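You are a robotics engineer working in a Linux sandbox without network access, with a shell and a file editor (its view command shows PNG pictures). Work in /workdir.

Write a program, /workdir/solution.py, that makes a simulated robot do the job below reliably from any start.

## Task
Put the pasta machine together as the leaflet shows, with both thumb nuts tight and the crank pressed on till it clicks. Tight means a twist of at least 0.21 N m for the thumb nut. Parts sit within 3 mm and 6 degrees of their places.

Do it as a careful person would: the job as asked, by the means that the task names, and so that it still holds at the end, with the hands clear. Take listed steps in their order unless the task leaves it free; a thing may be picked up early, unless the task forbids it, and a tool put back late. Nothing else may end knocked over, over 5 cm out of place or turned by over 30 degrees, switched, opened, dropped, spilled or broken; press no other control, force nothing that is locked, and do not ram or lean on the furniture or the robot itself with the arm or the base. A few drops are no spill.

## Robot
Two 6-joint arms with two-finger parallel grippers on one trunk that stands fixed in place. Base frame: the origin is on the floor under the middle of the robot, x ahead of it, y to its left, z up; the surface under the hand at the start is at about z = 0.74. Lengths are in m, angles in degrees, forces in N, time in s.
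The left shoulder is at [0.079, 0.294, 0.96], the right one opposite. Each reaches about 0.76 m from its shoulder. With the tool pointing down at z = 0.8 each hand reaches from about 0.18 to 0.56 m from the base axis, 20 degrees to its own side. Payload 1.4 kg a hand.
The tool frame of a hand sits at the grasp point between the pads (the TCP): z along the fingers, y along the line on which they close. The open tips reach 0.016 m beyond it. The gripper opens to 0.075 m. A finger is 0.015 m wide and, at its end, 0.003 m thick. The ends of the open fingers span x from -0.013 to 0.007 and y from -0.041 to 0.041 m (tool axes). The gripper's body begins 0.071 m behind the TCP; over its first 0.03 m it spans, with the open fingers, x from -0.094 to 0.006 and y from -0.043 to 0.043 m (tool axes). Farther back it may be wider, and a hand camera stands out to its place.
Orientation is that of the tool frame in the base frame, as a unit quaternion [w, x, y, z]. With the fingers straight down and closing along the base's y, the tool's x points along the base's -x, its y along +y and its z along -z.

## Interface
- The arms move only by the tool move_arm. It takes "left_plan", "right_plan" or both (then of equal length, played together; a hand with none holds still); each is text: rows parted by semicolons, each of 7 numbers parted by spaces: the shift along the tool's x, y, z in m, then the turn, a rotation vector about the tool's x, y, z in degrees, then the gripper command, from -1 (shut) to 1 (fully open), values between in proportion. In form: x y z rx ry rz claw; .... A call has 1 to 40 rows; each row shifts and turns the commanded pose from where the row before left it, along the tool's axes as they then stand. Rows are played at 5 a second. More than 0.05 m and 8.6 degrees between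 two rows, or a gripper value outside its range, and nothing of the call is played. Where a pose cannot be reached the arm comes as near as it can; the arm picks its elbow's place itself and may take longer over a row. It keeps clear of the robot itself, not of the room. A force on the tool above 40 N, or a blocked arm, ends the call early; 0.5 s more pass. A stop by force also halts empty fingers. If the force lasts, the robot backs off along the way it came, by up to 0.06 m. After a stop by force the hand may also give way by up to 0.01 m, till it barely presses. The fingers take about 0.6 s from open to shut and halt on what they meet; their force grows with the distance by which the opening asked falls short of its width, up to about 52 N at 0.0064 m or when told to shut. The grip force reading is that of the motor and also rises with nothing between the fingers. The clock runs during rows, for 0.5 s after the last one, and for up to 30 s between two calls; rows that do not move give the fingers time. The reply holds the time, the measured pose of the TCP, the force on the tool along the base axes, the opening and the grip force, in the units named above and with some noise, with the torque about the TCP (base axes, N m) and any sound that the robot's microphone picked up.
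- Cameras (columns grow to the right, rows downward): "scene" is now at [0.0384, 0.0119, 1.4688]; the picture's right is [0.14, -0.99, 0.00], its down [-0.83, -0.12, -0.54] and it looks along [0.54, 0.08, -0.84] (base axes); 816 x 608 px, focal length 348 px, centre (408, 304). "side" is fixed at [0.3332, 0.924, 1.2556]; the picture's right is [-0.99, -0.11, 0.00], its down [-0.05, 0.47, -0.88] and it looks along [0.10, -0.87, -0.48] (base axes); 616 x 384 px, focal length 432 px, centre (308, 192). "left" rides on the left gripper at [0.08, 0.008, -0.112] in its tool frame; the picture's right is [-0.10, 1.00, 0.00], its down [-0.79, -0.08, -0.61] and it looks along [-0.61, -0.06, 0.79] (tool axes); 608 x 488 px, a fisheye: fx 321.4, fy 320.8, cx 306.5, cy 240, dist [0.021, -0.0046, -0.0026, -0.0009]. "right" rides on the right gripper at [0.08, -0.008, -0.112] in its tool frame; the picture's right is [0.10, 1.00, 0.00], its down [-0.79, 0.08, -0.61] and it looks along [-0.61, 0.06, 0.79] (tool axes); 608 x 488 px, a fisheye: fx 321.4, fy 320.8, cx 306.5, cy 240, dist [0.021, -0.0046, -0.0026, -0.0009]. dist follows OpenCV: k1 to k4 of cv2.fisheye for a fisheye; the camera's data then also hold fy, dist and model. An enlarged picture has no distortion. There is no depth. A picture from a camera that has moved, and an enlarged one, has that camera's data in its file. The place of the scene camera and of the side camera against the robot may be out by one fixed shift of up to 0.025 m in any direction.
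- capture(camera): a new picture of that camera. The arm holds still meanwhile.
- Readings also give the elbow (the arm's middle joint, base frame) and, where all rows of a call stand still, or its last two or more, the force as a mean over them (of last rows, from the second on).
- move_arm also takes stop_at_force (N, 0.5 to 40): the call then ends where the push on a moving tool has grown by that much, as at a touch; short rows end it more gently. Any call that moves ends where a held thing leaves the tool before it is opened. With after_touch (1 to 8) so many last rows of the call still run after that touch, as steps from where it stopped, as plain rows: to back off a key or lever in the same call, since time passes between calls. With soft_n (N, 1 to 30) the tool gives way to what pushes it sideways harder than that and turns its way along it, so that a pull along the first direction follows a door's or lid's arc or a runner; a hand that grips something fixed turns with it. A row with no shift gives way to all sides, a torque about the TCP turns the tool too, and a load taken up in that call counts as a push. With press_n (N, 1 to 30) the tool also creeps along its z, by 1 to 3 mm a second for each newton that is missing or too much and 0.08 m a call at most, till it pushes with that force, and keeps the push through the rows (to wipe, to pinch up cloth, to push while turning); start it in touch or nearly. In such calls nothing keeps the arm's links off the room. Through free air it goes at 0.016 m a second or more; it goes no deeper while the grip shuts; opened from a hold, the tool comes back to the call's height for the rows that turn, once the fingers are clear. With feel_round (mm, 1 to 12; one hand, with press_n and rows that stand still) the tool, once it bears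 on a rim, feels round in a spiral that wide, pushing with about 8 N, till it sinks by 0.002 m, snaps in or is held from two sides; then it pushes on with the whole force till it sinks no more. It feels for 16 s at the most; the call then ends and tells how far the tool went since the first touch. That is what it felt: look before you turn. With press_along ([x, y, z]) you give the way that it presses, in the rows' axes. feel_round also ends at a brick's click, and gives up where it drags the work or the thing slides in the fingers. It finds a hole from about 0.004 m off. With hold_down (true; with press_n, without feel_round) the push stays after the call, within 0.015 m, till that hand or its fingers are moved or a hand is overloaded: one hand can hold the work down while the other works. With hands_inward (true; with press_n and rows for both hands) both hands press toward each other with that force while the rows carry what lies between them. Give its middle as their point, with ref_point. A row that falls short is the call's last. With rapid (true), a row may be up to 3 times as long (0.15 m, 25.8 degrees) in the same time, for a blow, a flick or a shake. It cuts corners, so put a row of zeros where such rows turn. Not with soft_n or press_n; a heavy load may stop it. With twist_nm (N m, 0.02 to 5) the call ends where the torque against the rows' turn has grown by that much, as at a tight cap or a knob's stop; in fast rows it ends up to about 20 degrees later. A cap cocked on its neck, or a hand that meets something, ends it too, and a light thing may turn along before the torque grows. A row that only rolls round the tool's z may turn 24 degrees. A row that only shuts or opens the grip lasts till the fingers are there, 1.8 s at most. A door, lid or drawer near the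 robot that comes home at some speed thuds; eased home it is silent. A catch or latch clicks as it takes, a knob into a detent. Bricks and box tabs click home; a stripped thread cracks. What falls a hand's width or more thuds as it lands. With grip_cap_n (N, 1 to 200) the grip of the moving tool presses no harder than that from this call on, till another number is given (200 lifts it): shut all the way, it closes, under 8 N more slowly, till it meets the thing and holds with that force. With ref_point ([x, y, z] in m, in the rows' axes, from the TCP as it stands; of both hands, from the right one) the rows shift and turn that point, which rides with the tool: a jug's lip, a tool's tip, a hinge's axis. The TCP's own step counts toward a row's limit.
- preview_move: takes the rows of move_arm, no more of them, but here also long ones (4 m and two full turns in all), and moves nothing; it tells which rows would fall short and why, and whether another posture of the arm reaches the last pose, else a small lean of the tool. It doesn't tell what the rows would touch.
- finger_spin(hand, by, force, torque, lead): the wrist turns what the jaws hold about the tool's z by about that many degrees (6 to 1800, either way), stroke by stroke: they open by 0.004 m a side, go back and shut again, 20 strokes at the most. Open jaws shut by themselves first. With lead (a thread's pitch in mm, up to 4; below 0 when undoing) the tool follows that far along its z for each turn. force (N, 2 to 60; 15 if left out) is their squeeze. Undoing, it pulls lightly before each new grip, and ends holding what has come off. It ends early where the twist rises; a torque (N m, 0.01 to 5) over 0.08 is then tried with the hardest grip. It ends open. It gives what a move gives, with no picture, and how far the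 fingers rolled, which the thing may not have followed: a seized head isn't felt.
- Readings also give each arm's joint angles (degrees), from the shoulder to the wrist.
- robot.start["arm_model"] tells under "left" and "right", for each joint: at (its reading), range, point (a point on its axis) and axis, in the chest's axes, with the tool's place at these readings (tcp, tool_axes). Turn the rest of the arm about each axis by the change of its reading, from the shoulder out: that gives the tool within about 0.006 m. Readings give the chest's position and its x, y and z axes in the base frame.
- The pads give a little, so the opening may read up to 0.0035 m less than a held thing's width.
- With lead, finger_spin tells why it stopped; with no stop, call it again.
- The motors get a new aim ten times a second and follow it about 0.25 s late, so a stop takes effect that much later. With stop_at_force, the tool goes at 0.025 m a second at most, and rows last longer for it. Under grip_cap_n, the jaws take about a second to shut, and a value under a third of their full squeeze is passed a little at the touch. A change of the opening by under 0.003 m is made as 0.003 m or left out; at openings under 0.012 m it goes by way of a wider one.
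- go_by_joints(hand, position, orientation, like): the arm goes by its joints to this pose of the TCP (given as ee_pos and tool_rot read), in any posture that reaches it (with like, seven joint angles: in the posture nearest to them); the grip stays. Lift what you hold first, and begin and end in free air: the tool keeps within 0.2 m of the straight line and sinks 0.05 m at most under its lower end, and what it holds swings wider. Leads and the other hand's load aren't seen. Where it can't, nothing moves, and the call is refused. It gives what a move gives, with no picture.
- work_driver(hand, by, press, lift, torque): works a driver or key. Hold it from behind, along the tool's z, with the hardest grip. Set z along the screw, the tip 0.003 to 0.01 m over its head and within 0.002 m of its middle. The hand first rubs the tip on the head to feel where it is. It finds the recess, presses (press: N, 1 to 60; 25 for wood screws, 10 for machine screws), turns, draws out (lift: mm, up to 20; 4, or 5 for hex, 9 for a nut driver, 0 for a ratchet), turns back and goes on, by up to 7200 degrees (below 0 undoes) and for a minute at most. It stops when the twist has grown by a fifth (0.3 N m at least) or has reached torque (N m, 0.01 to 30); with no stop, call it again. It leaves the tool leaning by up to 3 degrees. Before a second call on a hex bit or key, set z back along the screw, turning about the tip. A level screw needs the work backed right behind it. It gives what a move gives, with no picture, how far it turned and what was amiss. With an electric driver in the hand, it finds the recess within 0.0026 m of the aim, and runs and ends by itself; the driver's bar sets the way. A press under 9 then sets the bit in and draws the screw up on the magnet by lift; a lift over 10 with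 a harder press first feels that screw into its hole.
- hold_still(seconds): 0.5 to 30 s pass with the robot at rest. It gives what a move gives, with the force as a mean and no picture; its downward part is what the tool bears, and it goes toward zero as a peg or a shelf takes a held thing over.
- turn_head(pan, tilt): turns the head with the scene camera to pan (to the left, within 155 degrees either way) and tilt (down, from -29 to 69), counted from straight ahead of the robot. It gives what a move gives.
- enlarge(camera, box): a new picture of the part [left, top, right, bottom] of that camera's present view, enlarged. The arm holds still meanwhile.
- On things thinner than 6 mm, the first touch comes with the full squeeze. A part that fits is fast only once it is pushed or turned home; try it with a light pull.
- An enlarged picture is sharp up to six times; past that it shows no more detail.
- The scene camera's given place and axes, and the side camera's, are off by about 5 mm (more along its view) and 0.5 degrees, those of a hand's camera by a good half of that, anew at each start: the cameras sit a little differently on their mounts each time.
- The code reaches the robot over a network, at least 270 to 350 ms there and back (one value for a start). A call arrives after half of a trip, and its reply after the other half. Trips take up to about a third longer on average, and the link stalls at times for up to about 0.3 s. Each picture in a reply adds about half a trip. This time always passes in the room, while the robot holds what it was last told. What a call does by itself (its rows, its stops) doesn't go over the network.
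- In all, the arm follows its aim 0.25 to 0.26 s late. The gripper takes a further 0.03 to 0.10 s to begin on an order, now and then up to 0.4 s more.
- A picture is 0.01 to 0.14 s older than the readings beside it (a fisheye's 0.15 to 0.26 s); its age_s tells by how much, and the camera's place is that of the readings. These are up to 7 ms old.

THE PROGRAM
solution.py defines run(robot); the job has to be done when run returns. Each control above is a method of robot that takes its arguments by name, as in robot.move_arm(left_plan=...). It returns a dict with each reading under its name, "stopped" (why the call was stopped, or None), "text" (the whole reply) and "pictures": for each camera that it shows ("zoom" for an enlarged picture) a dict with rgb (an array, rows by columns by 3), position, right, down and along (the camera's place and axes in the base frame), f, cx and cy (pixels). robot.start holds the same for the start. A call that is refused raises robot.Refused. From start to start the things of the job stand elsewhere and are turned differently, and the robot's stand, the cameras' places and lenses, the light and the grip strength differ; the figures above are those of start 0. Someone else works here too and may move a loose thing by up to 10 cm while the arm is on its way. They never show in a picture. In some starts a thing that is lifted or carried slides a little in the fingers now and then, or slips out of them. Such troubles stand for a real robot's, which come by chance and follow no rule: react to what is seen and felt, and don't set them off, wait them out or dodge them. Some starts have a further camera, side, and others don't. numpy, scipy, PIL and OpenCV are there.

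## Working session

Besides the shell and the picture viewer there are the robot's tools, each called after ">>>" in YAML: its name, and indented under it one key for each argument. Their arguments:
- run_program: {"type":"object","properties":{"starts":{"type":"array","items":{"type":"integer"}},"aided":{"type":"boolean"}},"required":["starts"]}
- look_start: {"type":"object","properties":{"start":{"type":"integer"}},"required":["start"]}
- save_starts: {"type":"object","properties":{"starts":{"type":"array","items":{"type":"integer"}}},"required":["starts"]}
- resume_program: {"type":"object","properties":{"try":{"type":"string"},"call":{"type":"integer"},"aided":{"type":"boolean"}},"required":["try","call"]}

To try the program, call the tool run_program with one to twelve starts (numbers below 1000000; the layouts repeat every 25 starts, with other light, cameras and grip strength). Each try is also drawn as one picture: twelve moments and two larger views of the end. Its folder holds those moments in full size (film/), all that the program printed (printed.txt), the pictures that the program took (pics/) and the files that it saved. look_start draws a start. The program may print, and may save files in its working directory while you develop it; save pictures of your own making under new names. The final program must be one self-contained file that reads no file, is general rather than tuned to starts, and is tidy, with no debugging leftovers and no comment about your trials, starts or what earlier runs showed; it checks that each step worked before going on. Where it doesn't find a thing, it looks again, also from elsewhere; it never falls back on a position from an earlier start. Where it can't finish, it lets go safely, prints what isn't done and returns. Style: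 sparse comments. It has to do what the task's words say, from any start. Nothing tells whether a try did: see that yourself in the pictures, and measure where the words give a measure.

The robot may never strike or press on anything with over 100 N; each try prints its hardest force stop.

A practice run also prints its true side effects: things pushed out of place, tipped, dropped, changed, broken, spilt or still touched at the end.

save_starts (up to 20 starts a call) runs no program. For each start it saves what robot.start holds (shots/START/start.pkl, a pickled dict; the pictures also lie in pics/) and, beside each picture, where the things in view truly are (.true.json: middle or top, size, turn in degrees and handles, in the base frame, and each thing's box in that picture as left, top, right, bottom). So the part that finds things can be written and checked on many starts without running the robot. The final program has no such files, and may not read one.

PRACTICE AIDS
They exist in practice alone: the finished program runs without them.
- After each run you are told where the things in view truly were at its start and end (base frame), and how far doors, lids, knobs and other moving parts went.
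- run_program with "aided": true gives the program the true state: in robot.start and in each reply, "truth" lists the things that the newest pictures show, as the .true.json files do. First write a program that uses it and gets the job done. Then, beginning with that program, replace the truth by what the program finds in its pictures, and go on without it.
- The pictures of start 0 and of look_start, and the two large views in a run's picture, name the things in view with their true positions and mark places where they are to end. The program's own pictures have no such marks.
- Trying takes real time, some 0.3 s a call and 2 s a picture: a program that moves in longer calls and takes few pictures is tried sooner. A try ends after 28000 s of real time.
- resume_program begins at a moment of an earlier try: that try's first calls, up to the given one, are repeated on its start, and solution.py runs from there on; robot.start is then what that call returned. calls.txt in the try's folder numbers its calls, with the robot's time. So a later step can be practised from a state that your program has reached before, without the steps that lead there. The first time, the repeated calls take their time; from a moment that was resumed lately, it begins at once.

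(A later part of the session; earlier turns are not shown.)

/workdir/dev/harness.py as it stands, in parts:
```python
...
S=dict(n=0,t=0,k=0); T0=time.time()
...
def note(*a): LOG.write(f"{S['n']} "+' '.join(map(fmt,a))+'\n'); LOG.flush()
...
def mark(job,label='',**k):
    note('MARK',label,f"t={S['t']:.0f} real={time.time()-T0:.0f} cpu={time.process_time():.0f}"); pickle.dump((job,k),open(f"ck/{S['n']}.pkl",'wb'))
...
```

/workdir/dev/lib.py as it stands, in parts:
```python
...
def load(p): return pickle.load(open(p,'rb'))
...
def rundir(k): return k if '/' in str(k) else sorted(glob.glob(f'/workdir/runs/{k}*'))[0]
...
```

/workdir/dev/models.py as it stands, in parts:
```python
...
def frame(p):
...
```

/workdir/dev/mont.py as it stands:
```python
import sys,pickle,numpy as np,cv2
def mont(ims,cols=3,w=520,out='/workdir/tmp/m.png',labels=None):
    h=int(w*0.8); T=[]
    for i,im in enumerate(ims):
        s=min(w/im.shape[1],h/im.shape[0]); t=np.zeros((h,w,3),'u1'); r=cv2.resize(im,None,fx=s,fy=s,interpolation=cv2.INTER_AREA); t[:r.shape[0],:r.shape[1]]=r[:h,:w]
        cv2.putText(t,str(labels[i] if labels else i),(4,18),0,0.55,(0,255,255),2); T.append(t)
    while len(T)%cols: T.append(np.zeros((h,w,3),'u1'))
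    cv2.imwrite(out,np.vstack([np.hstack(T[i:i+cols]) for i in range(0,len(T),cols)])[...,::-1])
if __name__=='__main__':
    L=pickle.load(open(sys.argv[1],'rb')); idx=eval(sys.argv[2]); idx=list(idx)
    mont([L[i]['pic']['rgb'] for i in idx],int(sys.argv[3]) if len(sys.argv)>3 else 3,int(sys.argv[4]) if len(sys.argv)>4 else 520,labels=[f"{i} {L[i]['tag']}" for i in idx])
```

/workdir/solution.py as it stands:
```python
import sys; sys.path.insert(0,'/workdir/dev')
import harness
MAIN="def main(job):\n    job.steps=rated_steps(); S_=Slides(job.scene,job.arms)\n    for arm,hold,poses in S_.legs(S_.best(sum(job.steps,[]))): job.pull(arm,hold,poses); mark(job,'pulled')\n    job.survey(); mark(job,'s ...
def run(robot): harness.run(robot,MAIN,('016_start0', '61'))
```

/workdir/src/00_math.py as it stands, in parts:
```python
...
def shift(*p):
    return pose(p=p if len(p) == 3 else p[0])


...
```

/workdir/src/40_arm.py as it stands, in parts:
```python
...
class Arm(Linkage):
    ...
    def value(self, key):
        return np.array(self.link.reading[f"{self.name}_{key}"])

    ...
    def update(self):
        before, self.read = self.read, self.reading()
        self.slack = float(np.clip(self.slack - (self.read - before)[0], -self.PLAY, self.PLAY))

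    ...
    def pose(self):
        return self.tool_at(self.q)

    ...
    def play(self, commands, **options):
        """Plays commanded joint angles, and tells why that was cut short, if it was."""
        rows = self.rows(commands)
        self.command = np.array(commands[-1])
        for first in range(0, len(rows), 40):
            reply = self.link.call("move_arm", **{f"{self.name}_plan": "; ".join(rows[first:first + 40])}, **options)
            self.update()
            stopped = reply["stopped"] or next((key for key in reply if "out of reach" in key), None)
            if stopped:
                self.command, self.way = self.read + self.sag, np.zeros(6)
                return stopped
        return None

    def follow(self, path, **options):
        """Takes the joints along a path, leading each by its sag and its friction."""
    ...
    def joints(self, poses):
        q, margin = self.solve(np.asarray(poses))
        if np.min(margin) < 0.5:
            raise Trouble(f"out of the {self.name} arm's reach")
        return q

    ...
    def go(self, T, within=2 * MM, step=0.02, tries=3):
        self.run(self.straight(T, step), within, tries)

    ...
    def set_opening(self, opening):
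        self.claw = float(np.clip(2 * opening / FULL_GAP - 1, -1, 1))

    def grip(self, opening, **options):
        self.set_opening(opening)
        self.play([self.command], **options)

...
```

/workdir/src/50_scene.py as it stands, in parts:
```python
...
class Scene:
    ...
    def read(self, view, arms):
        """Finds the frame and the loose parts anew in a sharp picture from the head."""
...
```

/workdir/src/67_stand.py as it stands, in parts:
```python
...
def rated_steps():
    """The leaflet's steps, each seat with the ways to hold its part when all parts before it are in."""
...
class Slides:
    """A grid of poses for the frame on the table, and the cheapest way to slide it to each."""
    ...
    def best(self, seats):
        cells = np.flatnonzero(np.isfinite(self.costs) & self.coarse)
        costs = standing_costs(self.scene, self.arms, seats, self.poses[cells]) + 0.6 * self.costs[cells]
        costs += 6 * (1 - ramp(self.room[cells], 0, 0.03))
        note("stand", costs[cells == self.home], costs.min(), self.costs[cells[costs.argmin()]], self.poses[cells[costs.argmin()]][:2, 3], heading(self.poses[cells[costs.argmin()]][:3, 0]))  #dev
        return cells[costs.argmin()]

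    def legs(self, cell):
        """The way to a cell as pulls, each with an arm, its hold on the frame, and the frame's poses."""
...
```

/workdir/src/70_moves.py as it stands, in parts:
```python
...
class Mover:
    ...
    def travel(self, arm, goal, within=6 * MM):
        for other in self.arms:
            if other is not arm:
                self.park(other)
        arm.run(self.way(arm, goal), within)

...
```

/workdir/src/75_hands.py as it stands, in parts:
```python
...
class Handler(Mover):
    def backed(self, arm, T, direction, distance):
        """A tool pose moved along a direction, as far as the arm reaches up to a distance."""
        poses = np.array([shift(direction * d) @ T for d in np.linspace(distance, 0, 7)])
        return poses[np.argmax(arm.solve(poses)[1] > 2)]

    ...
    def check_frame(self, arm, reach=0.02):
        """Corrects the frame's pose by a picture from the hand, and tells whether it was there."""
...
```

```bash
cd /workdir; cat src/67_stand.py src/70_moves.py src/75_hands.py
```

```text
# ---------------------------------------------------------------- where the frame should stand

def rated_steps():
    """The leaflet's steps, each seat with the ways to hold its part when all parts before it are in."""
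    steps, bodies = leaflet_steps(), [(FRAME, UPRIGHT)]
    for step in steps:
        for seat in step:
            seat.options = seat_options(seat, bodies + [(s.kind.shape, s.pose) for s in step if s is not seat])
        bodies += [(seat.kind.shape, seat.pose) for seat in step]
    return steps


def takings(scene, arms, part):
    return table_options(scene, arms, part.kind, part.pose, part, (0,) if part.kind.round else (0, -10, 10, -20, 20))


def standing_costs(scene, arms, seats, poses):
    """How well each pose of the frame suits the seats that are still empty."""
    total, parts = np.zeros(len(poses)), scene.loose()
    bare = copy.copy(scene)
    bare.frame = None
    for part in parts:
        local = np.einsum("nji,nj->ni", poses[:, :3, :3], part.middle - poses[:, :3, 3])
        tall = Box((-57, 87), (-78, 85), (-9, 170), RED).distance(local)
        total += 12 * (1 - ramp(tall, 0.04, 0.11)) ** 2
    for seat in seats:
        part, options = next((p for p in parts if p.kind is seat.kind), None), seat.options
        supply = np.full((len(arms), len(options.grips.costs)), RELAY + (15 if seat.kind.round else 3))
        if part:
            parts.remove(part)
            supply = np.minimum(supply, takings(bare, arms, part).holds)
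        best = np.full(len(poses), 100.0)
        for arm, offered in zip(arms, supply):
            costs = options.costs + offered[options.index]
            order = np.argsort(costs)
            unlike = np.unique(np.round(options.tools[order, :3, 0:3:2] * 4).reshape(-1, 6), axis=0, return_index=True)[1]
            few = order[np.sort(unlike)[:36]]
            tools = poses[:, None] @ shift(seat.way * seat.entry) @ options.tools[few]
            best = np.minimum(best, (costs[few] + reach_costs(arm, tools, 0.02 * Z)).min(1))
        total += best
    return total


class Slides:
    """A grid of poses for the frame on the table, and the cheapest way to slide it to each."""

    STEP, TURN, SIZE, HOME = 15 * MM, 15, (27, 17, 24), (20, 8, 0)
    HOLDS = np.array([G for x in PLATES for G, _, _ in grips_at((x, MID_Y, 113), X, 12, (0, -22, 22), {0: 0}, both=True)])

    def __init__(self, scene, arms):
        self.scene, self.arms = scene, arms
        cells = np.indices(self.SIZE).reshape(3, -1).T
        self.poses, n = self.pose_at(cells), len(cells)
        self.home = np.ravel_multi_index(self.HOME, self.SIZE)
        self.obstacles = self.outlines()
        self.room = self.room_at(self.poses)
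        free = np.flatnonzero(self.room > min(6 * MM, self.room[self.home] - 2 * MM))
        tight = 4 * (1 - ramp(self.room, 0, 0.022)) ** 2
        links = []
        for layer, (arm, G) in enumerate(itertools.product(arms, self.HOLDS), 1):
            costs = np.full(n, np.inf)
            costs[free] = reach_costs(arm, self.poses[free] @ G, LIFT * Z) / 8 + tight[free] + lean_of(G) / 300
            held = np.flatnonzero(np.isfinite(costs))
            links += [(held, layer * n + held, np.full(len(held), 2.0)), (layer * n + held, held, np.full(len(held), 0.01))]
            for move in np.vstack([np.eye(3), -np.eye(3)]).astype(int):
                onward = np.ravel_multi_index((cells[held] + move).T, self.SIZE, mode=("clip", "clip", "wrap"))
                ok = np.isfinite(costs[onward]) & (onward != held)
                links.append((layer * n + held[ok], layer * n + onward[ok], (0.06 + costs[onward[ok]]) * (1 + abs(move[2]))))
        sources, targets, costs = map(np.concatenate, zip(*links))
        graph = coo_matrix((costs, (sources, targets)), shape=[(layer + 1) * n] * 2).tocsr()
        costs, self.before = csgraph.dijkstra(graph, indices=self.home, return_predecessors=True)
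        self.costs, self.coarse = costs[:n], np.all((cells - self.HOME)[:, :2] % 2 == 0, axis=1)

    def pose_at(self, cells):
        steps = cells - np.array(self.HOME)
        poses = spin(2, steps[:, 2] * self.TURN) @ pose(self.scene.frame)
        poses[:, :3, 3] = self.scene.frame[:3, 3] + steps[:, :2] * self.STEP @ self.scene.bench[:3, :2].T
        return poses

    def outlines(self):
        scene, bench = self.scene, self.scene.bench
        near = min(apply(inv(bench) @ M, SHAPES["mat"].corners)[:, 0].min() for M in scene.mats) - 0.04
        edge = apply(bench, np.linspace((near, -1, 0), (near, 1, 0), 200))
        things = gather([*scene.fixtures, *(part.body for part in scene.loose())], scene.frame[:3, 3], 0, 0.55, scene.cloth)
        points = np.vstack([edge, things[things[:, 2] < TABLE_Z + 0.17],
                            *(apply(M, SHAPES["mat"].skin(10 * MM)) for M in scene.mats)])[:, :2]
        return points[np.unique(np.round(points / 0.008), axis=0, return_index=True)[1]]

    def room_at(self, poses):
        points = self.obstacles[np.all(np.abs(self.obstacles - poses[:, :2, 3].mean(0)) < 0.42, axis=1)]
        room = []
        for M in np.array_split(np.float32(poses), len(poses) // 200 + 1):
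            x, y = (M[:, :2, :2].transpose(0, 2, 1) @ (np.float32(points.T) - M[:, :2, 3:])).transpose(1, 0, 2)
            room.append(np.maximum(np.abs(x) - FRAME.hi[0], np.abs(y) - FRAME.hi[1]).min(1))
        return np.concatenate(room)

    def best(self, seats):
        cells = np.flatnonzero(np.isfinite(self.costs) & self.coarse)
        costs = standing_costs(self.scene, self.arms, seats, self.poses[cells]) + 0.6 * self.costs[cells]
        costs += 6 * (1 - ramp(self.room[cells], 0, 0.03))
        note("stand", costs[cells == self.home], costs.min(), self.costs[cells[costs.argmin()]], self.poses[cells[costs.argmin()]][:2, 3], heading(self.poses[cells[costs.argmin()]][:3, 0]))  #dev
        return cells[costs.argmin()]

    def legs(self, cell):
        """The way to a cell as pulls, each with an arm, its hold on the frame, and the frame's poses."""
        nodes, n = [cell], len(self.poses)
        while nodes[-1] != self.home:
            nodes.append(self.before[nodes[-1]])
        for layer, group in itertools.groupby(nodes[::-1], lambda node: node // n):
            if layer:
                arm, hold = divmod(layer - 1, len(self.HOLDS))
                yield self.arms[arm], self.HOLDS[hold], self.poses[np.array(list(group)) % n]
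# ---------------------------------------------------------------- getting about

Load = namedtuple("Load", "part pose width")


class Mover:
    """Both arms in the scene: free ways, parking, and calibration on the frame."""

    def __init__(self, robot):
        self.link, self.scene = Link(robot), Scene()
        self.arms = [Arm(self.link, "left"), Arm(self.link, "right")]
        self.pan = robot.start["head pan, tilt"][0]

    def rooms(self, arm, path, points):
        """How far the hand and its load keep from things along a path."""
        tools = arm.tool_at(path)
        points = points[np.all(np.abs(points - tools[:, :3, 3].mean(0)) < np.ptp(tools[:, :3, 3], axis=0) + 0.25, axis=1)]
        room = clearance(tools, arm.opening, arm.opening, points)
        lowest = extremes(tools, arm.opening)[..., 2].min(1)
        if arm.load:
            shape, poses = arm.load.part.kind.shape, tools @ arm.load.pose
            for i, M in enumerate(poses):
                near = points[np.linalg.norm(points - apply(M, shape.middle), axis=1) < shape.size / 2 + 0.03]
                room[i] = min(room[i], shape.distance(apply(inv(M), near)).min(initial=1))
                lowest[i] = min(lowest[i], apply(M, shape.skin(10 * MM))[:, 2].min())
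        return np.minimum(room, lowest - MAT_Z)

    def way(self, arm, goal):
        """A path by joints, raised at either end as far as it takes to pass over things."""
        start, held = arm.q, [arm.load.part] if arm.load else []
        points = self.scene.points(arm.base, *held, near=0, far=1.2)
        ends = self.rooms(arm, np.array([start, goal]), points)
        places = arm.tool_at(np.array([start, goal]))[:, :3, 3]
        wanted, best = 0.022 if arm.calibrated else 0.028, (-np.inf, None)
        for rises in sorted(itertools.product((0, 4, 9, 15, 23, 33), repeat=2), key=lambda r: sum(r) + max(r) / 9):
            knots = [start, *(np.clip(q + rise * np.array([0, -1, 0, 1, 0, 0]), arm.low + 3, arm.high - 3) if rise else q
                              for q, rise in zip((start, goal), rises)), goal]
            path = np.vstack([np.linspace(a, b, int(np.abs((b - a) * [3, 3, 2, 1.2, 1, 1]).max() / 6) + 2)[1:]
                              for a, b in zip(knots, knots[1:])])
            offs = np.linalg.norm(arm.tool_at(path)[:, None, :3, 3] - places, axis=2)
            spare = (self.rooms(arm, path, points) - np.minimum(wanted, (ends - 2 * MM + 0.15 * offs).min(1))).min()
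            if spare > best[0]:
                best = (spare, [knots[i] for i in (1, 2, 3) if i == 3 or rises[i - 1]])
            if spare > 0:
                break
        if best[0] < -0.012:
            raise Trouble(f"no free way for the {arm.name} arm")
        return best[1]

    def travel(self, arm, goal, within=6 * MM):
        for other in self.arms:
            if other is not arm:
                self.park(other)
        arm.run(self.way(arm, goal), within)

    def park(self, arm, bearing=95, fold=(0, 12, 76)):
        goal = np.clip([self.pan + (bearing if arm.name == "left" else -bearing), *fold, 0, 0], arm.low + 6, arm.high - 6)
        if np.abs(goal - arm.q).max() > 8:
            arm.run(self.way(arm, goal), 0.03)

    def overview(self, take):
        """A picture from the head, and the arms in it; an arm that hides the mats is moved and painted out."""
        for arm in self.arms:
            self.park(arm)
        picture, shown = take(), []
        view = View(picture)
        centre = np.mean(self.scene.mats, 0)[:3, 3] if self.scene.mats else view.on_plane(view.centre, MAT_Z)[0]
        grid = np.stack(np.meshgrid(np.linspace(-0.17, 0.17, 12), np.linspace(-0.46, 0.46, 30), [0]), -1).reshape(-1, 3)
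        eye = view.pose[:3, 3]
        rays = unit(centre + apply(turn(Z, self.pan), grid) - eye)
        for arm in self.arms:
            if np.mean(trace(arm.bodies(), eye, rays)[3] >= 0) < 0.08:
                shown += arm.bodies()
                continue
            hidden = covered(view, arm.bodies()) > 0
            self.park(arm, -60, (27, -25, 72))
            second = take()["rgb"]
            hidden &= covered(view, arm.bodies()) == 0
            gain = np.median(((picture["rgb"][::8, ::8] + 1.0) / (second[::8, ::8] + 1.0)).reshape(-1, 3), 0)
            picture = {**picture, "rgb": np.where(hidden[..., None], np.uint8(np.clip(second * gain, 0, 255)), picture["rgb"])}
        return picture, shown

    def survey(self):
        if self.scene.frame is None:
            self.find_bench()
        corners = np.c_[np.tile(self.scene.region, (2, 1)), np.repeat([TABLE_Z, TABLE_Z + 0.1], 4)]
        picture, arms = self.overview(lambda: stitch(self.link, corners))
        self.scene.read(View(picture, self.scene.white), arms)

    def find_bench(self):
        first, tilt = self.link.reading["head pan, tilt"]
        for pan in (0, 0, -20, 20, -45, 45):
            if pan:
                self.link.call("turn_head", pan=first + pan, tilt=tilt)
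            self.pan, self.scene = first + pan, Scene()
            if self.scene.find_bench(self.overview(lambda: self.link.picture("scene"))[0]):
                self.pan = heading(self.scene.bench[:3, 0])
                return
        raise Trouble("the frame and the mats were not found")

    def frame_views(self, arm, count):
        """Postures, as unlike each other as may be, from which the hand's camera sees the frame."""
        random, middle, n = np.random.default_rng(0), apply(self.scene.frame, FRAME.middle), 6000
        toward = unit(np.c_[random.uniform(-1.3, 1.3, (n, 2)), -np.ones(n)])
        distances = random.uniform(0.23, 0.42, n)
        right = unit(np.cross(random.normal(size=(n, 3)), toward))
        cameras = np.tile(np.eye(4), (n, 1, 1))
        cameras[:, :3] = np.stack([right, np.cross(toward, right), toward, middle - toward * distances[:, None]], -1)
        tools = cameras @ spin(0, random.uniform(-28, -12, n)) @ spin(1, random.uniform(-15, 15, n)) @ inv(arm.mount)
        q, margins = arm.solve(tools)
        good = (margins > 12) & (extremes(tools, FULL_GAP)[..., 2].min(1) > TABLE_Z + 0.21) & (lean_of(tools) < 60)
        q, chosen = q[good], []
        near = np.exp(-8 * distances[good])
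        for _ in range(count if len(q) >= count else 0):
            apart = [np.linalg.norm((q - other) * [2, 1.5, 1.5, 1, 1.3, 0.6], axis=1) for other in chosen]
            chosen.append(q[np.argmax(near * (np.min(apart, 0) if apart else 1 / (9 + lean_of(tools[good]))))])
        return chosen[:1] + sorted(chosen[1:], key=lambda q: q[5])

    def sight(self, arm, view, hand, reach):
        """The frame's pose as a picture from the hand shows it."""
        scene = self.scene
        others = [hand, *(part.body for part in scene.parts if norm(part.middle - scene.frame[:3, 3]) < 0.3)]
        spread = np.repeat([reach / MM, reach / MM / 5], 3)
        found = refine(view, FRAME, scene.frame, spread, others, reach, max(reach / 9, 1.5 * MM))
        return fit(view, FRAME, found.pose, spread, others, MM, anchor=scene.frame) if reach > 0.012 else found

    def calibrate(self, arm):
        scene, sights = self.scene, []
        for q in self.frame_views(arm, 8):
            self.travel(arm, q, 0.02)
            self.link.call("hold_still", seconds=0.5)
            if not sights:
                self.balance(arm)
            view, hand = arm.look(apply(scene.frame, FRAME.corners))
            found = self.sight(arm, view, hand, 0.045 if len(sights) < 4 else 0.015)
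            show("cal", view, [(FRAME, found.pose)], [hand], found.support, gap(found.pose, scene.frame))  #dev
            if found.support > 0.4:
                sights.append((arm.q, inv(view.pose) @ found.pose))
                misses = arm.calibrate(sights, FRAME, scene.frame)
        arm.calibrated = len(sights) >= 5 and np.median(np.linalg.norm(misses, axis=1)) < 4
        note("calibrated", arm.name, len(sights), arm.errors[:3] / MM, arm.errors[3:9], arm.errors[9:] / MM, sights and np.linalg.norm(misses, axis=1))  #dev

    def balance(self, arm):
        """Takes the colour of the mats as the hand's camera shows it."""
        view, hand = arm.look()
        grid = np.stack(np.meshgrid(np.linspace(-0.14, 0.14, 24), np.linspace(-0.1, 0.1, 18), [9 * MM]), -1).reshape(-1, 3)
        points, eye = np.vstack([apply(M, grid) for M in self.scene.mats]), view.pose[:3, 3]
        seen = view.shows(view.pixels(points)) & (trace([hand, *self.scene.bodies()], eye, unit(points - eye))[3] < 0)
        arm.white = np.median(view.colours(view.pixels(points[seen])), 0) if seen.sum() > 60 else self.scene.white
        note("white", arm.white, self.scene.white, seen.sum())  #dev
# ---------------------------------------------------------------- taking, laying down, and sliding the frame

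def merit_of(view, shape, found, others):
    return found.support * (0.2 + 0.8 * agreement(view, shape, found.pose, others))


def padded(shape, M, margin):
    return apply(M, shape.corners + margin * np.sign(shape.corners - shape.middle))


class Handler(Mover):
    def backed(self, arm, T, direction, distance):
        """A tool pose moved along a direction, as far as the arm reaches up to a distance."""
        poses = np.array([shift(direction * d) @ T for d in np.linspace(distance, 0, 7)])
        return poses[np.argmax(arm.solve(poses)[1] > 2)]

    def neighbours(self, part, radius=0.16):
        return [(shape, M) for shape, M in self.scene.bodies(part)
                if shape.bound.distance(apply(inv(M), [part.middle]))[0] < radius]

    def spot(self, arm, part):
        """Looks at a loose part from the hand, corrects its pose, and tells whether it was there."""
        kind, shape, scene = part.kind, part.kind.shape, self.scene
        view, hand = arm.look(padded(shape, part.pose, 0.012))
        others = [hand, *self.neighbours(part)]
        found = refine(view, shape, part.pose, (12, 12, 2, 6, 6, 8), others, 0.018)
        merit, M = merit_of(view, shape, found, others), found.pose
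        if merit < 0.6:
            rival, N = identify(view, kind, view.pixels(apply(M, shape.middle))[0], scene.floor, others)
            merit, M = (rival, N) if rival > merit + 0.05 else (merit, M)
        show("spot", view, [(shape, M)], others, kind.name, merit, found.support, (apply(M, shape.middle) - part.middle) / MM, gap(kind.nearest(M, part.pose), part.pose)[1])  #dev
        if merit < 0.22:
            return False
        part.pose, part.merit = kind.nearest(M, part.pose), merit
        return True

    def take(self, arm, part, grip, T):
        """Looks at a part, takes it by the grip of this number near the tool pose T, and lifts it."""
        width = GRIPS[part.kind.name].widths[grip]
        arm.claw = 1.0
        self.travel(arm, arm.joints(self.backed(arm, T, -T[:3, 2], STAND_OFF)), 4 * MM)
        if not self.spot(arm, part):
            raise Missing(part)
        options = takings(self.scene, [arm], part)
        apart = np.linalg.norm((options.tools - T)[:, :3, :3], axis=(1, 2))
        costs = np.where((options.index == grip) & (apart < 0.6), options.rated[0] + 4 * apart, np.inf)
        if not np.isfinite(costs.min(initial=np.inf)) or gap(options.tools[costs.argmin()], T)[0] > 0.02:
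            raise Trouble(f"the {part.kind.name} lies otherwise than planned for")
        T, like = options.tools[costs.argmin()], options.parts[costs.argmin()]
        room = clearance(T[None], width, width + TAKE_GAP, self.scene.points(part.middle, part))[0]
        arm.set_opening(width + TAKE_GAP + np.clip(room - 3 * MM, 0, 4 * MM))
        arm.go(T @ shift(-0.022 * Z), 1.5 * MM)
        arm.go(T, 1.2 * MM, 0.008)
        note("at grip", untwist(inv(T) @ arm.pose)[:3] / MM, arm.sag)  #dev
        arm.grip(0)
        note("gripped", arm.opening / MM, width / MM, untwist(inv(T) @ arm.pose)[:3] / MM)  #dev
        if not -5 * MM < arm.opening - width < 2.5 * MM:
            self.let_go(arm, width + TAKE_GAP)
            raise Trouble(f"the {part.kind.name} was not gripped")
        part.pose = like
        held = inv(arm.pose) @ like
        planned = inv(GRIPS[part.kind.name].tools[grip])
        arm.load = Load(part, self.squared(held, planned), arm.opening)
        arm.go(self.backed(arm, arm.pose, Z, LIFT), 4 * MM, 0.012)
        note("lifted", arm.opening / MM, arm.sag, arm.value("ft_force"))  #dev
        self.check_load(arm)

    @staticmethod
    def squared(held, planned):
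        """A part's pose in the hand, once the fingers have turned and centred it."""
        M = swing(held[:3, :3] @ planned[1, :3], Y) @ held
        return shift(-apply(M, inv(planned)[:3, 3])[1] * Y) @ M

    def check_load(self, arm):
        part = arm.load.part
        if arm.opening < arm.load.width - 3.5 * MM:
            arm.load = None
            self.scene.parts.remove(part)
            raise Lost(part)
        part.pose = arm.pose @ arm.load.pose

    def study_load(self, arm, view=None, spread=(3, 0.7, 3, 1.5, 6, 1.5)):
        """Measures how the part sits in the hand."""
        self.check_load(arm)
        part, held, width = arm.load
        shape = part.kind.shape
        view = view or arm.look(padded(shape, arm.pose @ held, 5 * MM))[0]
        view, others = view.placed(inv(arm.pose) @ view.pose), [(hand_shape(arm.opening), UPRIGHT)]
        found = refine(view, shape, held, spread, others, 6 * MM, MM)
        show("held", view, [(shape, found.pose)], others, part.kind.name, found.support, (apply(found.pose, shape.middle) - apply(held, shape.middle)) / MM, np.degrees(logm(part.kind.nearest(found.pose, held) @ inv(held))))  #dev
        if found.support > 0.25:
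            arm.load = Load(part, part.kind.nearest(found.pose, held), width)
        self.check_load(arm)
        return found

    def let_go(self, arm, opening, back=0.045):
        """Eases the arm, opens the hand and draws it back."""
        if arm.load:
            arm.load.part.pose = arm.pose @ arm.load.pose
        arm.load = None
        arm.grip(opening)
        T = arm.pose
        arm.go(self.backed(arm, T, -T[:3, 2], back), 8 * MM, 0.012)

    def lay(self, arm, M):
        """Lays the held part down at the pose M."""
        part = arm.load.part
        T = M @ inv(arm.load.pose)
        self.travel(arm, arm.joints(self.backed(arm, T, Z, LIFT)))
        self.study_load(arm)
        T = M @ inv(arm.load.pose)
        arm.go(shift(5 * MM * Z) @ T, 1.5 * MM, 0.012)
        arm.touch(T, -Z, 4 * MM)
        note("laid", untwist(inv(T) @ arm.pose)[:3] / MM, (arm.pose - T)[:3, 3] / MM)  #dev
        self.let_go(arm, arm.load.width + TAKE_GAP, STAND_OFF)
        part.pose = M

    def check_frame(self, arm, reach=0.02):
        """Corrects the frame's pose by a picture from the hand, and tells whether it was there."""
        view, hand = arm.look(padded(FRAME, self.scene.frame, 0))
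        found = self.sight(arm, view, hand, reach)
        show("frame", view, [(FRAME, found.pose)], [hand], found.support, gap(found.pose, self.scene.frame))  #dev
        if found.support > 0.35:
            self.scene.set_frame(found.pose)
        return found.support > 0.35

    def pull(self, arm, hold, poses):
        """Grips a side plate and slides the frame through some poses."""
        scene = self.scene
        arm.claw = 1.0
        T = scene.frame @ hold
        self.travel(arm, arm.joints(self.backed(arm, T, Z, 0.085)))
        if not self.check_frame(arm):
            raise Trouble("the frame is not where it was")
        T = scene.frame @ hold
        arm.set_opening(0.034)
        arm.go(shift(0.04 * Z) @ T, 3 * MM)
        arm.go(T, 2 * MM)
        arm.grip(0)
        try:
            if not 7 * MM < arm.opening < 15 * MM:
                raise Trouble("the frame was not gripped")
            held, sag = inv(arm.pose) @ scene.frame, arm.sag
            smooth = [blend(poses[max(i - 1, 0)], poses[min(i + 1, len(poses) - 1)], 0.5) for i in range(len(poses) - 1)]
            for chunk in np.array_split(np.array([*smooth, poses[-1]]), len(poses) // 6 + 1):
                stopped = arm.follow(arm.joints(shift(0.01 * Z) @ chunk @ inv(held)))
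                scene.set_frame(arm.pose @ held)
                note("pulled", gap(scene.frame, chunk[-1]), (arm.pose @ held)[2, :4], arm.value("ft_force"), stopped)  #dev
                if stopped or gap(scene.frame, chunk[-1])[0] > 0.04:
                    raise Trouble("the frame sticks")
            arm.follow(arm.joints(shift(0.01 * Z) @ blend(scene.frame, poses[-1], 1.9) @ inv(held))[None])
            scene.set_frame(arm.pose @ held)
            arm.follow(arm.joints(scene.frame @ inv(held))[None])
            scene.set_frame(arm.pose @ held)
            note("pull ends", gap(scene.frame, poses[-1]))  #dev
        finally:
            arm.grip(0.034)
            arm.go(self.backed(arm, arm.pose, Z, 0.07), 8 * MM)
```

```bash
cd /workdir; cat dev/harness.py dev/build.py dev/m1.py dev/lib.py dev/fakesim.py dev/see.py
```

```text
import os; os.environ.setdefault('OPENBLAS_NUM_THREADS','1'); os.environ.setdefault('OMP_NUM_THREADS','1')
import lib, traceback, resource
from lib import *
cv2.setNumThreads(1)
S=dict(n=0,t=0,k=0); T0=time.time()
def fmt(x):
    if isinstance(x,(float,np.floating)): return f'{x:.4g}' if abs(x)<.1 else f'{x:.2f}'
    if isinstance(x,np.ndarray): return '['+' '.join(f'{v:.2f}' if isinstance(v,(float,np.floating)) else str(v) for v in x.ravel())+']'
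    if isinstance(x,(tuple,list)): return '('+' '.join(map(fmt,x))+')'
    return str(x)
def note(*a): LOG.write(f"{S['n']} "+' '.join(map(fmt,a))+'\n'); LOG.flush()
def show(name,view,items,others=(),*a):
    note('SEE',name,*a); k=min(1.5,800/max(view.image.shape))
    cv2.imwrite(f"see/{S['n']:04d}_{name}.jpg",draw(view,items,k,others,.75)[...,::-1])
    pickle.dump(dict(pose=view.pose,white=view.white,items=items,others=list(others),pic=S.get('pic')),open(f"see/{S['n']:04d}_{name}.pkl",'wb'))
def show_survey(sc,v):
    note('SURVEY',sc.frame[:2,3]*1e3,heading(sc.frame[:3,0]),*[f'{p.kind.name[:4]}{p.merit:.2f}' for p in sc.loose()])
    im=draw(v,[p.body for p in sc.parts]+[(FRAME,sc.frame)],.75,sc.fixtures,.75); cv2.imwrite(f"see/{S['n']:04d}_survey.jpg",im[...,::-1])
def mark(job,label='',**k):
    note('MARK',label,f"t={S['t']:.0f} real={time.time()-T0:.0f} cpu={time.process_time():.0f}"); pickle.dump((job,k),open(f"ck/{S['n']}.pkl",'wb'))
lib.note,lib.show,lib.show_survey,lib.mark=note,show,show_survey,mark
class Counting:
    def __init__(s,rb): s.rb=rb; s.start=rb.start; s.Refused=rb.Refused
    def __getattr__(s,name):
        f=getattr(s.rb,name)
        def g(**k):
            S['n']+=1
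            try: r=f(**k)
            except s.rb.Refused as e: note('REFUSED',name,e); raise
            S['t']=r.get('time',S['t']); S['r']=r
            if r.get('pictures') and name in('capture','enlarge'):
                p=dict(list(r['pictures'].values())[0]); p['rgb']=cv2.imencode('.png',p['rgb'],[cv2.IMWRITE_PNG_COMPRESSION,1])[1]; pickle.dump(p,open(f"raw/{S['n']}.pkl",'wb')); S['pic']=S['n']
            RAW.write(f"{S['n']} {name} { {a:(b if not isinstance(b,str) else b.count(';')+1) for a,b in k.items()} } | "+' '.join(f'{a}={r[a]}' for a in r if a not in KNOWN and r[a] is not None)+'\n'); RAW.flush()
            return r
        return g
KNOWN={'text','pictures','arm_model','truth','chest position','chest axes','head pan, tilt'}|{f'{h}_{k}' for h in('left','right') for k in('ee_pos','tool_rot','ft_force','ft_torque','finger_gap','finger_force','joint angles','elbow')}
def run(robot,main,resume):
    global LOG,RAW
    for d in('see','ck','raw'): os.makedirs(d,exist_ok=True)
    LOG=open('log.txt','w'); RAW=open('raw.txt','w'); rb=Counting(robot); copyreg.pickle(Counting,lambda c:(int,(0,))); extra={}
    if resume:
        S['n']=int(resume[1]); job,extra=load(f'/workdir/runs/{resume[0]}/ck/{resume[1]}.pkl'); job.link.robot=rb; job.__class__=getattr(lib,'Job',lib.Handler)
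    else: job=getattr(lib,'Job',lib.Handler)(rb)
    g=dict(vars(lib)); g.update(extra); g['S']=S; exec(main,g)
    try: g['main'](job)
    except Exception: note(traceback.format_exc()); print(traceback.format_exc()[-700:])
    mark(job,'end'); note('mem',resource.getrusage(resource.RUSAGE_SELF).ru_maxrss//1024)
import glob,sys,re
def source():
    s='\n\n'.join(open(f).read().rstrip('\n')+'\n' for f in sorted(glob.glob('/workdir/src/*.py')))
    return ''.join(l for l in s.splitlines(True) if not l.rstrip().endswith('#dev'))
if __name__=='__main__':
    if len(sys.argv)>1:   # dev build: python3 dev/build.py "main expr or file" [resume try] [call]
        main=open(sys.argv[1]).read() if sys.argv[1].endswith('.py') else 'def main(job): '+sys.argv[1]
        res=tuple(sys.argv[2:4]) or None
        open('/workdir/solution.py','w').write(f"import sys; sys.path.insert(0,'/workdir/dev')\nimport harness\nMAIN={main!r}\ndef run(robot): harness.run(robot,MAIN,{res!r})\n")
    else: open('/workdir/solution.py','w').write(source())
def main(job):
    job.steps=rated_steps(); S_=Slides(job.scene,job.arms)
    for arm,hold,poses in S_.legs(S_.best(sum(job.steps,[]))): job.pull(arm,hold,poses); mark(job,'pulled')
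    job.survey(); mark(job,'survey')
import sys,glob,pickle,json,time
def note(*a,**k): pass
show=show_survey=mark=note
for _f in sorted(glob.glob('/workdir/src/*.py')): exec(compile(open(_f).read(),_f,'exec'))
np.set_printoptions(precision=4, suppress=True, linewidth=170)
from mont import mont
def load(p): return pickle.load(open(p,'rb'))
def truth(s):
    seen={}
    for c in ['scene','left','right','side']:
        try: t=json.load(open(f'/workdir/shots/{s%25}/pics/000_{c}.true.json'))
        except: continue
        for th in t['things']: seen[(th['name'],tuple(th['centre']))]=th
    return list(seen.values())
def true_frame(s):
    t=[t for t in truth(s) if 'frame' in t['name']][0]; return pose(turn(Z,t['yaw']),[*t['centre'][:2],0.74])
def draw(view,items,k=1,others=(),gamma=1,box=None):
    x0,y0,x1,y1=[int(x) for x in box] if box is not None else (0,0,*view.image.shape[1::-1]); x0=max(x0,0); y0=max(y0,0)
    im=view.image[y0:y1,x0:x1]; im=cv2.resize((255*(im/255).clip(0,1)**gamma).astype('u1'),None,fx=k,fy=k,interpolation=cv2.INTER_CUBIC)
    for i,(sh,M) in enumerate(items):
        o=outline(view,sh,M,[x for j,x in enumerate(items) if j!=i]+list(others),step=4/k)
        for p,w in zip(o.pixels,o.weights): cv2.circle(im,tuple(np.round(((p-[x0,y0]+.5)*k-.5)*16).astype(int)),12,(0,255,0) if w>.5 else (0,220,255),-1,cv2.LINE_AA,4)
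    return im
def closeup(view,sh,M,w=400,others=(),gamma=.7,pad=.15):
    c=view.pixels(apply(M,sh.corners)); lo,hi=c.min(0),c.max(0); h=max(hi[0]-lo[0],(hi[1]-lo[1])/.8)*(.5+pad); m=(lo+hi)/2
    H,W=view.image.shape[:2]; m=np.clip(m,0,[W,H]); h=min(h,2000)
    return draw(view,[(sh,M)],w/2/h,others,gamma,[m[0]-h,m[1]-.8*h,m[0]+h,m[1]+.8*h])
def mosaic(s):
    """stitched 4x picture of a parked survey"""
    f=glob.glob(f'/workdir/runs/013_start{s}/log.pkl') or glob.glob(f'/workdir/runs/007_start{s}/log.pkl'); L=[l['pic'] for l in load(f[0]) if l['cam']=='scene']; p=L[0]; k=4
    im=cv2.resize(p['rgb'],None,fx=k,fy=k,interpolation=cv2.INTER_CUBIC); out={**p,'f':p['f']*k,'cx':p['cx']*k,'cy':p['cy']*k}
    base=im.copy()
    for t in sorted(L[1:],key=lambda t:t['f']):
        a=out['f']/t['f']; A=np.array([[a,0,out['cx']-.5-a*(t['cx']-.5)],[0,a,out['cy']-.5-a*(t['cy']-.5)]])
        old=cv2.warpAffine(base,A,t['rgb'].shape[1::-1],flags=cv2.WARP_INVERSE_MAP|cv2.INTER_LINEAR,borderMode=cv2.BORDER_REPLICATE)[::4,::4]+1.; gain=np.median((old/(t['rgb'][::4,::4]+1.)).reshape(-1,3),0)
        cv2.warpAffine((t['rgb']*gain).clip(0,255).astype('u1'),A,im.shape[1::-1],im,cv2.INTER_LINEAR,cv2.BORDER_TRANSPARENT)
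    out['rgb']=im; return p,out
import copyreg
def _kind(n): return KINDS[n]
def _shape(n): return SHAPES[n]
copyreg.pickle(Kind,lambda k:(_kind,(k.name,)))
def _red_shape(s):
    for n,x in SHAPES.items():
        if x is s: return _shape,(n,)
    return Shape,(s.solids,s.roughness/MM)
copyreg.pickle(Shape,_red_shape)
def sheet(files,cols=2,w=1000,h=520):
    ims=[cv2.resize(cv2.imread(f),(w,h),interpolation=cv2.INTER_AREA) for f in files]
    while len(ims)%cols: ims.append(ims[0]*0)
    cv2.imwrite('/workdir/tmp/m.png',np.vstack([np.hstack(ims[i:i+cols]) for i in range(0,len(ims),cols)]))
class FakeRobot:
    def __init__(s,n): s.start=load(f'/workdir/shots/{n}/start.pkl')
def fake(n):
    link=Link(FakeRobot(n)); sc=load(f'/workdir/data/scene{n}.pkl'); sc.cradles=[(p.kind,p.pose) for p in sc.parts if p.kind.round and p.kind.name!='nut']
    return sc,[Arm(link,'left'),Arm(link,'right')]
LAYOUTS=[s for s in range(25) if s not in(4,23)]
def _view(d,shape):
    v=View.__new__(View); v.__dict__.update(d); v.image=np.broadcast_to(np.float32(0),shape); v.cache={}; return v
copyreg.pickle(View,lambda v:(_view,({k:x for k,x in vars(v).items() if k not in('image','cache')},v.image.shape)))
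def rundir(k): return k if '/' in str(k) else sorted(glob.glob(f'/workdir/runs/{k}*'))[0]
def seen(run,n,name=''):
    """(view, record) of a logged fit"""
    d=rundir(run); rec=load(sorted(glob.glob(f'{d}/see/{n:04d}_{name}*.pkl'))[0]); return View(pic(d,rec['pic']),rec['white']).placed(rec['pose']),rec
def pic(run,n):
    d=load(f'{rundir(run)}/raw/{n}.pkl'); d['rgb']=cv2.imdecode(d['rgb'],1); return d
def filepic(f):
    d=json.load(open(f+'.json')); d['rgb']=cv2.imread(f+'.png')[...,::-1].copy(); return d
def _copy(s):
    v=View.__new__(View); v.__dict__.update(s.__dict__); return v
View.__copy__=_copy
"""kinematic stand-in for the robot with stubbed vision: catches logic errors offline. usage: fakesim.py layout main"""
import lib, traceback
from lib import *
cv2.setNumThreads(1)
class Sim:
    class Refused(Exception): pass
    def __init__(s,n):
        s.start=load(f'/workdir/shots/{n}/start.pkl'); s.truth=load(f'/workdir/data/scene{n}.pkl'); s.r={k:v for k,v in s.start.items() if k!='pictures'}
        s.L={h:Linkage(s.start,h) for h in('left','right')}; s.q={h:s.L[h].from_listed(s.start[h+'_joint angles']) for h in s.L}; s.held={}; s.gap={h:.075 for h in s.L}; s.n=0; s.t=0
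        s.frame=Part(KINDS['frame'],s.truth.frame); s.things=[s.frame]+s.truth.parts; s.cmd={h:s.L[h].forward(s.q[h]) for h in s.L}; s.worst=[]
    def out(s,**k):
        s.n+=1
        for h,L in s.L.items():
            T=L.forward(s.q[h]); a=np.zeros(7); a[L.LISTED]=s.q[h]*L.signs+L.zeros
            s.r.update({h+'_ee_pos':T[:3,3],h+'_tool_rot':np.roll(Rotation.from_matrix(T[:3,:3]).as_quat(),1),h+'_joint angles':a,h+'_finger_gap':s.gap[h]})
        return {**s.r,'stopped':None,'text':'','time':s.t,**k}
    def move_arm(s,**k):
        extra={}
        for h,L in s.L.items():
            rows=[np.array(r.split(),float) for r in k.get(h+'_plan','').split(';') if r.strip()]; assert len(rows)<=40; s.t+=.2*len(rows)+.4
            for r in rows:
                assert norm(r[:3])<=.05*(1+2*k.get('rapid',0)) and norm(r[3:6])<=8.6*(1+2*k.get('rapid',0)), r
                s.cmd[h]=s.cmd[h]@twist(np.r_[r[:3],np.radians(r[3:6])]); q,m=L.inverse(s.cmd[h])
                if m<-.5: extra['out of reach']=1; print('REACH',s.n,q); s.cmd[h]=L.forward(s.q[h]); break
                if 'stop_at_force' in k or 'press_n' in k or s.contact(h,q): continue
                s.q[h]=q; T=s.cmd[h]; want=(r[6]+1)/2*.075
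                if h in s.held:
                    p,rel=s.held[h]; old=p.pose; p.pose=T@rel
                    if p is s.frame:
                        p.pose=levelled(p.pose)
                        for o in s.things[1:]:
                            if FRAME.bound.distance(apply(inv(old),[o.middle]))[0]<0: o.pose=p.pose@inv(old)@o.pose
                    if want>s.gap[h]+.001: del s.held[h]; s.gap[h]=want
                    continue
                for p in s.things if want<s.gap[h] else ():
                    P=apply(inv(T)@p.pose,p.kind.shape.skin(2*MM)); P=P[(np.abs(P[:,0])<.007)&(P[:,2]<.016)&(P[:,2]>-.02)&(np.abs(P[:,1])<s.gap[h]/2)]
                    if len(P) and np.ptp(P[:,1])>want: s.gap[h]=np.ptp(P[:,1])-.001; s.held[h]=(p,shift(0,-(P[:,1].max()+P[:,1].min())/2,0)@inv(T)@p.pose); break
                else: s.gap[h]=want
        return s.out(**extra)
    def contact(s,h,q): return False
    def hold_still(s,seconds): s.t+=seconds; return s.out()
    def finger_spin(s,hand,**k): s.held.pop(hand,0); s.gap[hand]+=.008; return s.out(stopped='twist',text='the twist rose')
    def capture(s,camera): return s.out(pictures={camera:s.start['pictures'][camera]})
    def enlarge(s,camera,box): return s.out(pictures={'zoom':s.start['pictures'][camera]})
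def install(sim,job):
    def nearest(view,shape,M):
        W=np.eye(4)
        for a in job.arms:
            if gap(view.pose,inv(a.pose)@a.camera_at(a.q))[0]<1e-4: W=inv(a.pose)
        c=[(norm(apply(W,p.middle)-apply(M,shape.middle)),i) for i,p in enumerate(sim.things) if p.kind.shape is shape]; d,i=min(c); p=sim.things[i]
        return Fit(p.kind.nearest(W@p.pose,M),.8,9,np.eye(6)*1e8) if d<.02 else Fit(M,.1,0,np.eye(6))
    lib.refine=lib.fit=lambda view,shape,M,*a,**k: nearest(view,shape,M)
    lib.agreement=lambda *a: .9
    def search(view,kind,count,region,floor,known,tilt=8):
        return [(.8,p.pose) for p in sim.things if p.kind is kind and within(region,p.middle) and not overlaps(kind.shape,p.pose,known)]
    lib.search=search; lib.stitch=lambda link,c: link.picture('scene')
    def bench(sc,p):
        for k in('frame','eye','white','bench','region','mats','fixtures'): setattr(sc,k,getattr(sim.truth,k))
        return True
    Scene.find_bench=bench
    def table(sc,view,arms):
        sc.cloth=sim.truth.cloth; P=gather(sc.bodies(),sc.frame[:3,3],0,1); sc.spots=[(xy,min(r,np.linalg.norm(P[:,:2]-xy,axis=1).min())) for xy,r in sim.truth.spots]
    Scene.map_table=table; Mover.balance=lambda s,a:None
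def go(n,main,verbose=1):
    import harness
    sim=Sim(n); job=getattr(lib,'Job',Handler)(sim); install(sim,job); lib.show=lib.show_survey=lib.mark=lambda *a,**k:None
    log=open(f'/workdir/tmp/fake{n}.txt','w'); lib.note=lambda *a:(log.write(f'{sim.n} '+' '.join(map(harness.fmt,a))+'\n'),log.flush()); t=time.time()
    g=dict(vars(lib)); g['job']=job; g['sim']=sim
    try: exec(main,g)
    except Exception: print(n,traceback.format_exc()[-900:])
    print(n,'calls',sim.n,'simtime',round(sim.t),'cpu',round(time.time()-t),'fitted',len(job.scene.fitted()),flush=True)
def _go(n): go(n,sys.argv[2] if len(sys.argv)>2 else 'job.assemble()')
if __name__=='__main__':
    from multiprocessing import Pool
    Pool(2,maxtasksperchild=1).map(_go,eval(sys.argv[1]),1)
import sys,glob,cv2
from mont import mont
# see.py run pattern[,pattern] cols w
fs=[]
for run in sys.argv[1].split(','):
    d=sorted(glob.glob(f'/workdir/runs/{run}*'))[0]
    for p in sys.argv[2].split(','): fs+=sorted(glob.glob(f'{d}/see/{int(p):04d}_*.jpg' if p.isdigit() else f'{d}/see/*{p}*.jpg'))
fs=fs[:int(sys.argv[5])] if len(sys.argv)>5 else fs[:24]
mont([cv2.imread(f)[...,::-1] for f in fs],int(sys.argv[3]) if len(sys.argv)>3 else 4,int(sys.argv[4]) if len(sys.argv)>4 else 400,labels=[f.split('start')[-1].replace('/see/',':')[:-4] for f in fs])
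```

>>> resume_program:
  try: "016_start0"
  call: 61

```text
start 0: the program ran to its end; ended at 143 s after 10 calls; force stops 0; side effects: none; picture: runs/017_start0/film.png
truly, at the start (base frame, m): pasta machine frame middle [0.523, 0.063, 0.823], turned -84.0 degrees; drive roller middle [0.452, 0.382, 0.769], turned 1.0 degrees; smooth roller middle [0.514, 0.39, 0.769], turned 1.0 degrees; grooved roller middle [0.576, 0.391, 0.769], turned 1.0 degrees; grooved roller middle [0.638, 0.392, 0.769], turned 1.0 degrees; gear middle [0.372, 0.493, 0.764], turned 1.0 degrees; gear middle [0.373, 0.441, 0.764], turned 1.0 degrees; gear middle [0.374, 0.389, 0.764], turned 1.0 degrees; gear middle [0.375, 0.337, 0.764], turned 1.0 degrees; bearing block middle [0.562, -0.267, 0.763], turned -104.0 degrees; bearing block middle [0.412, -0.158, 0.763], turned 140.0 degrees; bearing block middle [0.34, -0.199, 0.763], turned 123.0 degrees; bearing block middle [0.35, -0.097, 0.754], turned 16.0 degrees; keeper bar middle [0.611, -0.121, 0.756], turned -117.0 degrees; keeper bar middle [0.674, -0.321, 0.756], turned 156.0 degrees; feed table middle [0.482, -0.18, 0.763], turned -90.0 degrees
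truly, at the end (base frame, m): pasta machine frame middle [0.52, 0.065, 0.823], turned -86.0 degrees; drive roller middle [0.452, 0.382, 0.769], turned 1.0 degrees; smooth roller middle [0.514, 0.39, 0.769], turned 1.0 degrees; grooved roller middle [0.576, 0.391, 0.769], turned 1.0 degrees; grooved roller middle [0.638, 0.392, 0.769], turned 1.0 degrees; gear middle [0.372, 0.493, 0.764], turned 1.0 degrees; gear middle [0.373, 0.441, 0.764], turned 1.0 degrees; gear middle [0.374, 0.389, 0.764], turned 1.0 degrees; gear middle [0.375, 0.337, 0.764], turned 1.0 degrees; bearing block middle [0.562, -0.267, 0.763], turned -104.0 degrees; bearing block middle [0.412, -0.158, 0.763], turned 140.0 degrees; bearing block middle [0.34, -0.199, 0.763], turned 123.0 degrees; bearing block middle [0.35, -0.097, 0.754], turned 16.0 degrees; keeper bar middle [0.611, -0.121, 0.756], turned -117.0 degrees; keeper bar middle [0.674, -0.321, 0.756], turned 156.0 degrees; feed table middle [0.482, -0.18, 0.763], turned -90.0 degrees
Traceback (most recent call last):
  File "/workdir/dev/harness.py", line 45, in run
    try: g['main'](job)
         ~~~~~~~~~^^^^^
  File "<string>", line 3, in main
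  File "/workdir/src/75_hands.py", line 150, in pull
    raise Trouble("the frame sticks")
lib.Trouble: the frame sticks
```

```bash
cd /workdir; ls runs | tail -2; cat runs/017*/log.txt
```

```text
016_start4
017_start0
61 stand [369.86] 101.73 9.82 [0.40 0.09] 95.65
64 SEE frame 0.55 (0.002001 0.44)
69 pulled (0.04323 3.67) [0.04 0.10 0.99 0.75] [8.00 -9.00 -5.90] None
71 Traceback (most recent call last):
  File "/workdir/dev/harness.py", line 45, in run
    try: g['main'](job)
         ~~~~~~~~~^^^^^
  File "<string>", line 3, in main
  File "/workdir/src/75_hands.py", line 150, in pull
    raise Trouble("the frame sticks")
lib.Trouble: the frame sticks

71 MARK end t=143 real=80 cpu=5
71 mem 186
```

```bash
cd /workdir; python3 - <<'E'
import re
p='src/40_arm.py'; s=open(p).read()
s=s.replace("""            self.update()
            stopped = reply["stopped"]""","""            self.update()
            track(self)  #dev
            stopped = reply["stopped"]""")
open(p,'w').write(s)
p='dev/lib.py'; s=open(p).read()
s=s.replace("show=show_survey=mark=note","show=show_survey=mark=track=note")
s+='''
def tracks(run):
    out=[]
    with open(rundir(run)+'/track.pkl','rb') as f:
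        while True:
            try: out.append(pickle.load(f))
            except EOFError: return out
'''
open(p,'w').write(s)
p='dev/harness.py'; s=open(p).read()
s=s.replace("lib.note,lib.show,","""def track(a):
    with open('track.pkl','ab') as f: pickle.dump(dict(n=S['n'],t=S['t'],name=a.name,cmd=a.command.copy(),read=a.read.copy(),q=a.q,pose=a.pose,sag=a.sag.copy(),w=np.r_[a.value('ft_force'),a.value('ft_torque')],gap=a.opening,grip=float(a.value('finger_force'))),f)
lib.track=track
lib.note,lib.show,""")
open(p,'w').write(s)
E
cat > dev/m1.py <<'E'
def main(job):
    S_=Slides(job.scene,job.arms); job.steps=rated_steps()
    arm,hold,poses=next(S_.legs(S_.best(sum(job.steps,[]))))
    scene=job.scene; arm.claw=1.0; T=scene.frame@hold
    job.travel(arm, arm.joints(job.backed(arm,T,Z,.085))); job.check_frame(arm); T=scene.frame@hold
    arm.set_opening(.034); arm.go(shift(.04*Z)@T,3*MM); arm.go(T,2*MM); arm.grip(0)
    mark(job,'gripped',arm_i=job.arms.index(arm),hold=hold,poses=poses)
    T=arm.pose; q0=arm.command.copy(); r0=arm.read.copy()
    def rep(l): note(l,arm.command-q0,arm.read-r0,(arm.pose-T)[:3,3]/MM,arm.value('ft_force'),arm.value('ft_torque'))
    for i in range(6):
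        for s in (1,-1):
            arm.play([q0+s*[2,2,2,4,6,6][i]*np.eye(6)[i]]*3); rep(f'J{i}')
    arm.play([q0]*2); rep('zero')
    for up in (10,20,30,40,50):
        arm.follow([arm.joints(shift(up*MM*Z)@T)]*3); rep(f'up{up}')
        if arm.pose[2,3]-T[2,3]>8*MM: break
    arm.play([q0]*2); rep('zero')
E
python3 dev/build.py dev/m1.py 016_start0 61
```

```text
(no output)
```

>>> resume_program:
  try: "016_start0"
  call: 61

```text
start 0: the program ran to its end; ended at 168 s after 26 calls; force stops 0; side effects: pm frame is still touched; picture: runs/018_start0/film.png
truly, at the start (base frame, m): pasta machine frame middle [0.523, 0.063, 0.823], turned -84.0 degrees; drive roller middle [0.452, 0.382, 0.769], turned 1.0 degrees; smooth roller middle [0.514, 0.39, 0.769], turned 1.0 degrees; grooved roller middle [0.576, 0.391, 0.769], turned 1.0 degrees; grooved roller middle [0.638, 0.392, 0.769], turned 1.0 degrees; gear middle [0.372, 0.493, 0.764], turned 1.0 degrees; gear middle [0.373, 0.441, 0.764], turned 1.0 degrees; gear middle [0.374, 0.389, 0.764], turned 1.0 degrees; gear middle [0.375, 0.337, 0.764], turned 1.0 degrees; bearing block middle [0.562, -0.267, 0.763], turned -104.0 degrees; bearing block middle [0.412, -0.158, 0.763], turned 140.0 degrees; bearing block middle [0.34, -0.199, 0.763], turned 123.0 degrees; bearing block middle [0.35, -0.097, 0.754], turned 16.0 degrees; keeper bar middle [0.611, -0.121, 0.756], turned -117.0 degrees; keeper bar middle [0.674, -0.321, 0.756], turned 156.0 degrees; feed table middle [0.482, -0.18, 0.763], turned -90.0 degrees
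truly, at the end (base frame, m): pasta machine frame middle [0.514, 0.069, 0.823], turned -83.0 degrees; drive roller middle [0.452, 0.382, 0.769], turned 1.0 degrees; smooth roller middle [0.514, 0.39, 0.769], turned 1.0 degrees; grooved roller middle [0.576, 0.391, 0.769], turned 1.0 degrees; grooved roller middle [0.638, 0.392, 0.769], turned 1.0 degrees; gear middle [0.372, 0.493, 0.764], turned 1.0 degrees; gear middle [0.373, 0.441, 0.764], turned 1.0 degrees; gear middle [0.374, 0.389, 0.764], turned 1.0 degrees; gear middle [0.375, 0.337, 0.764], turned 1.0 degrees; bearing block middle [0.562, -0.267, 0.763], turned -104.0 degrees; bearing block middle [0.412, -0.158, 0.763], turned 140.0 degrees; bearing block middle [0.34, -0.199, 0.763], turned 123.0 degrees; bearing block middle [0.35, -0.097, 0.754], turned 16.0 degrees; keeper bar middle [0.611, -0.121, 0.756], turned -117.0 degrees; keeper bar middle [0.674, -0.321, 0.756], turned 156.0 degrees; feed table middle [0.482, -0.18, 0.763], turned -90.0 degrees
```

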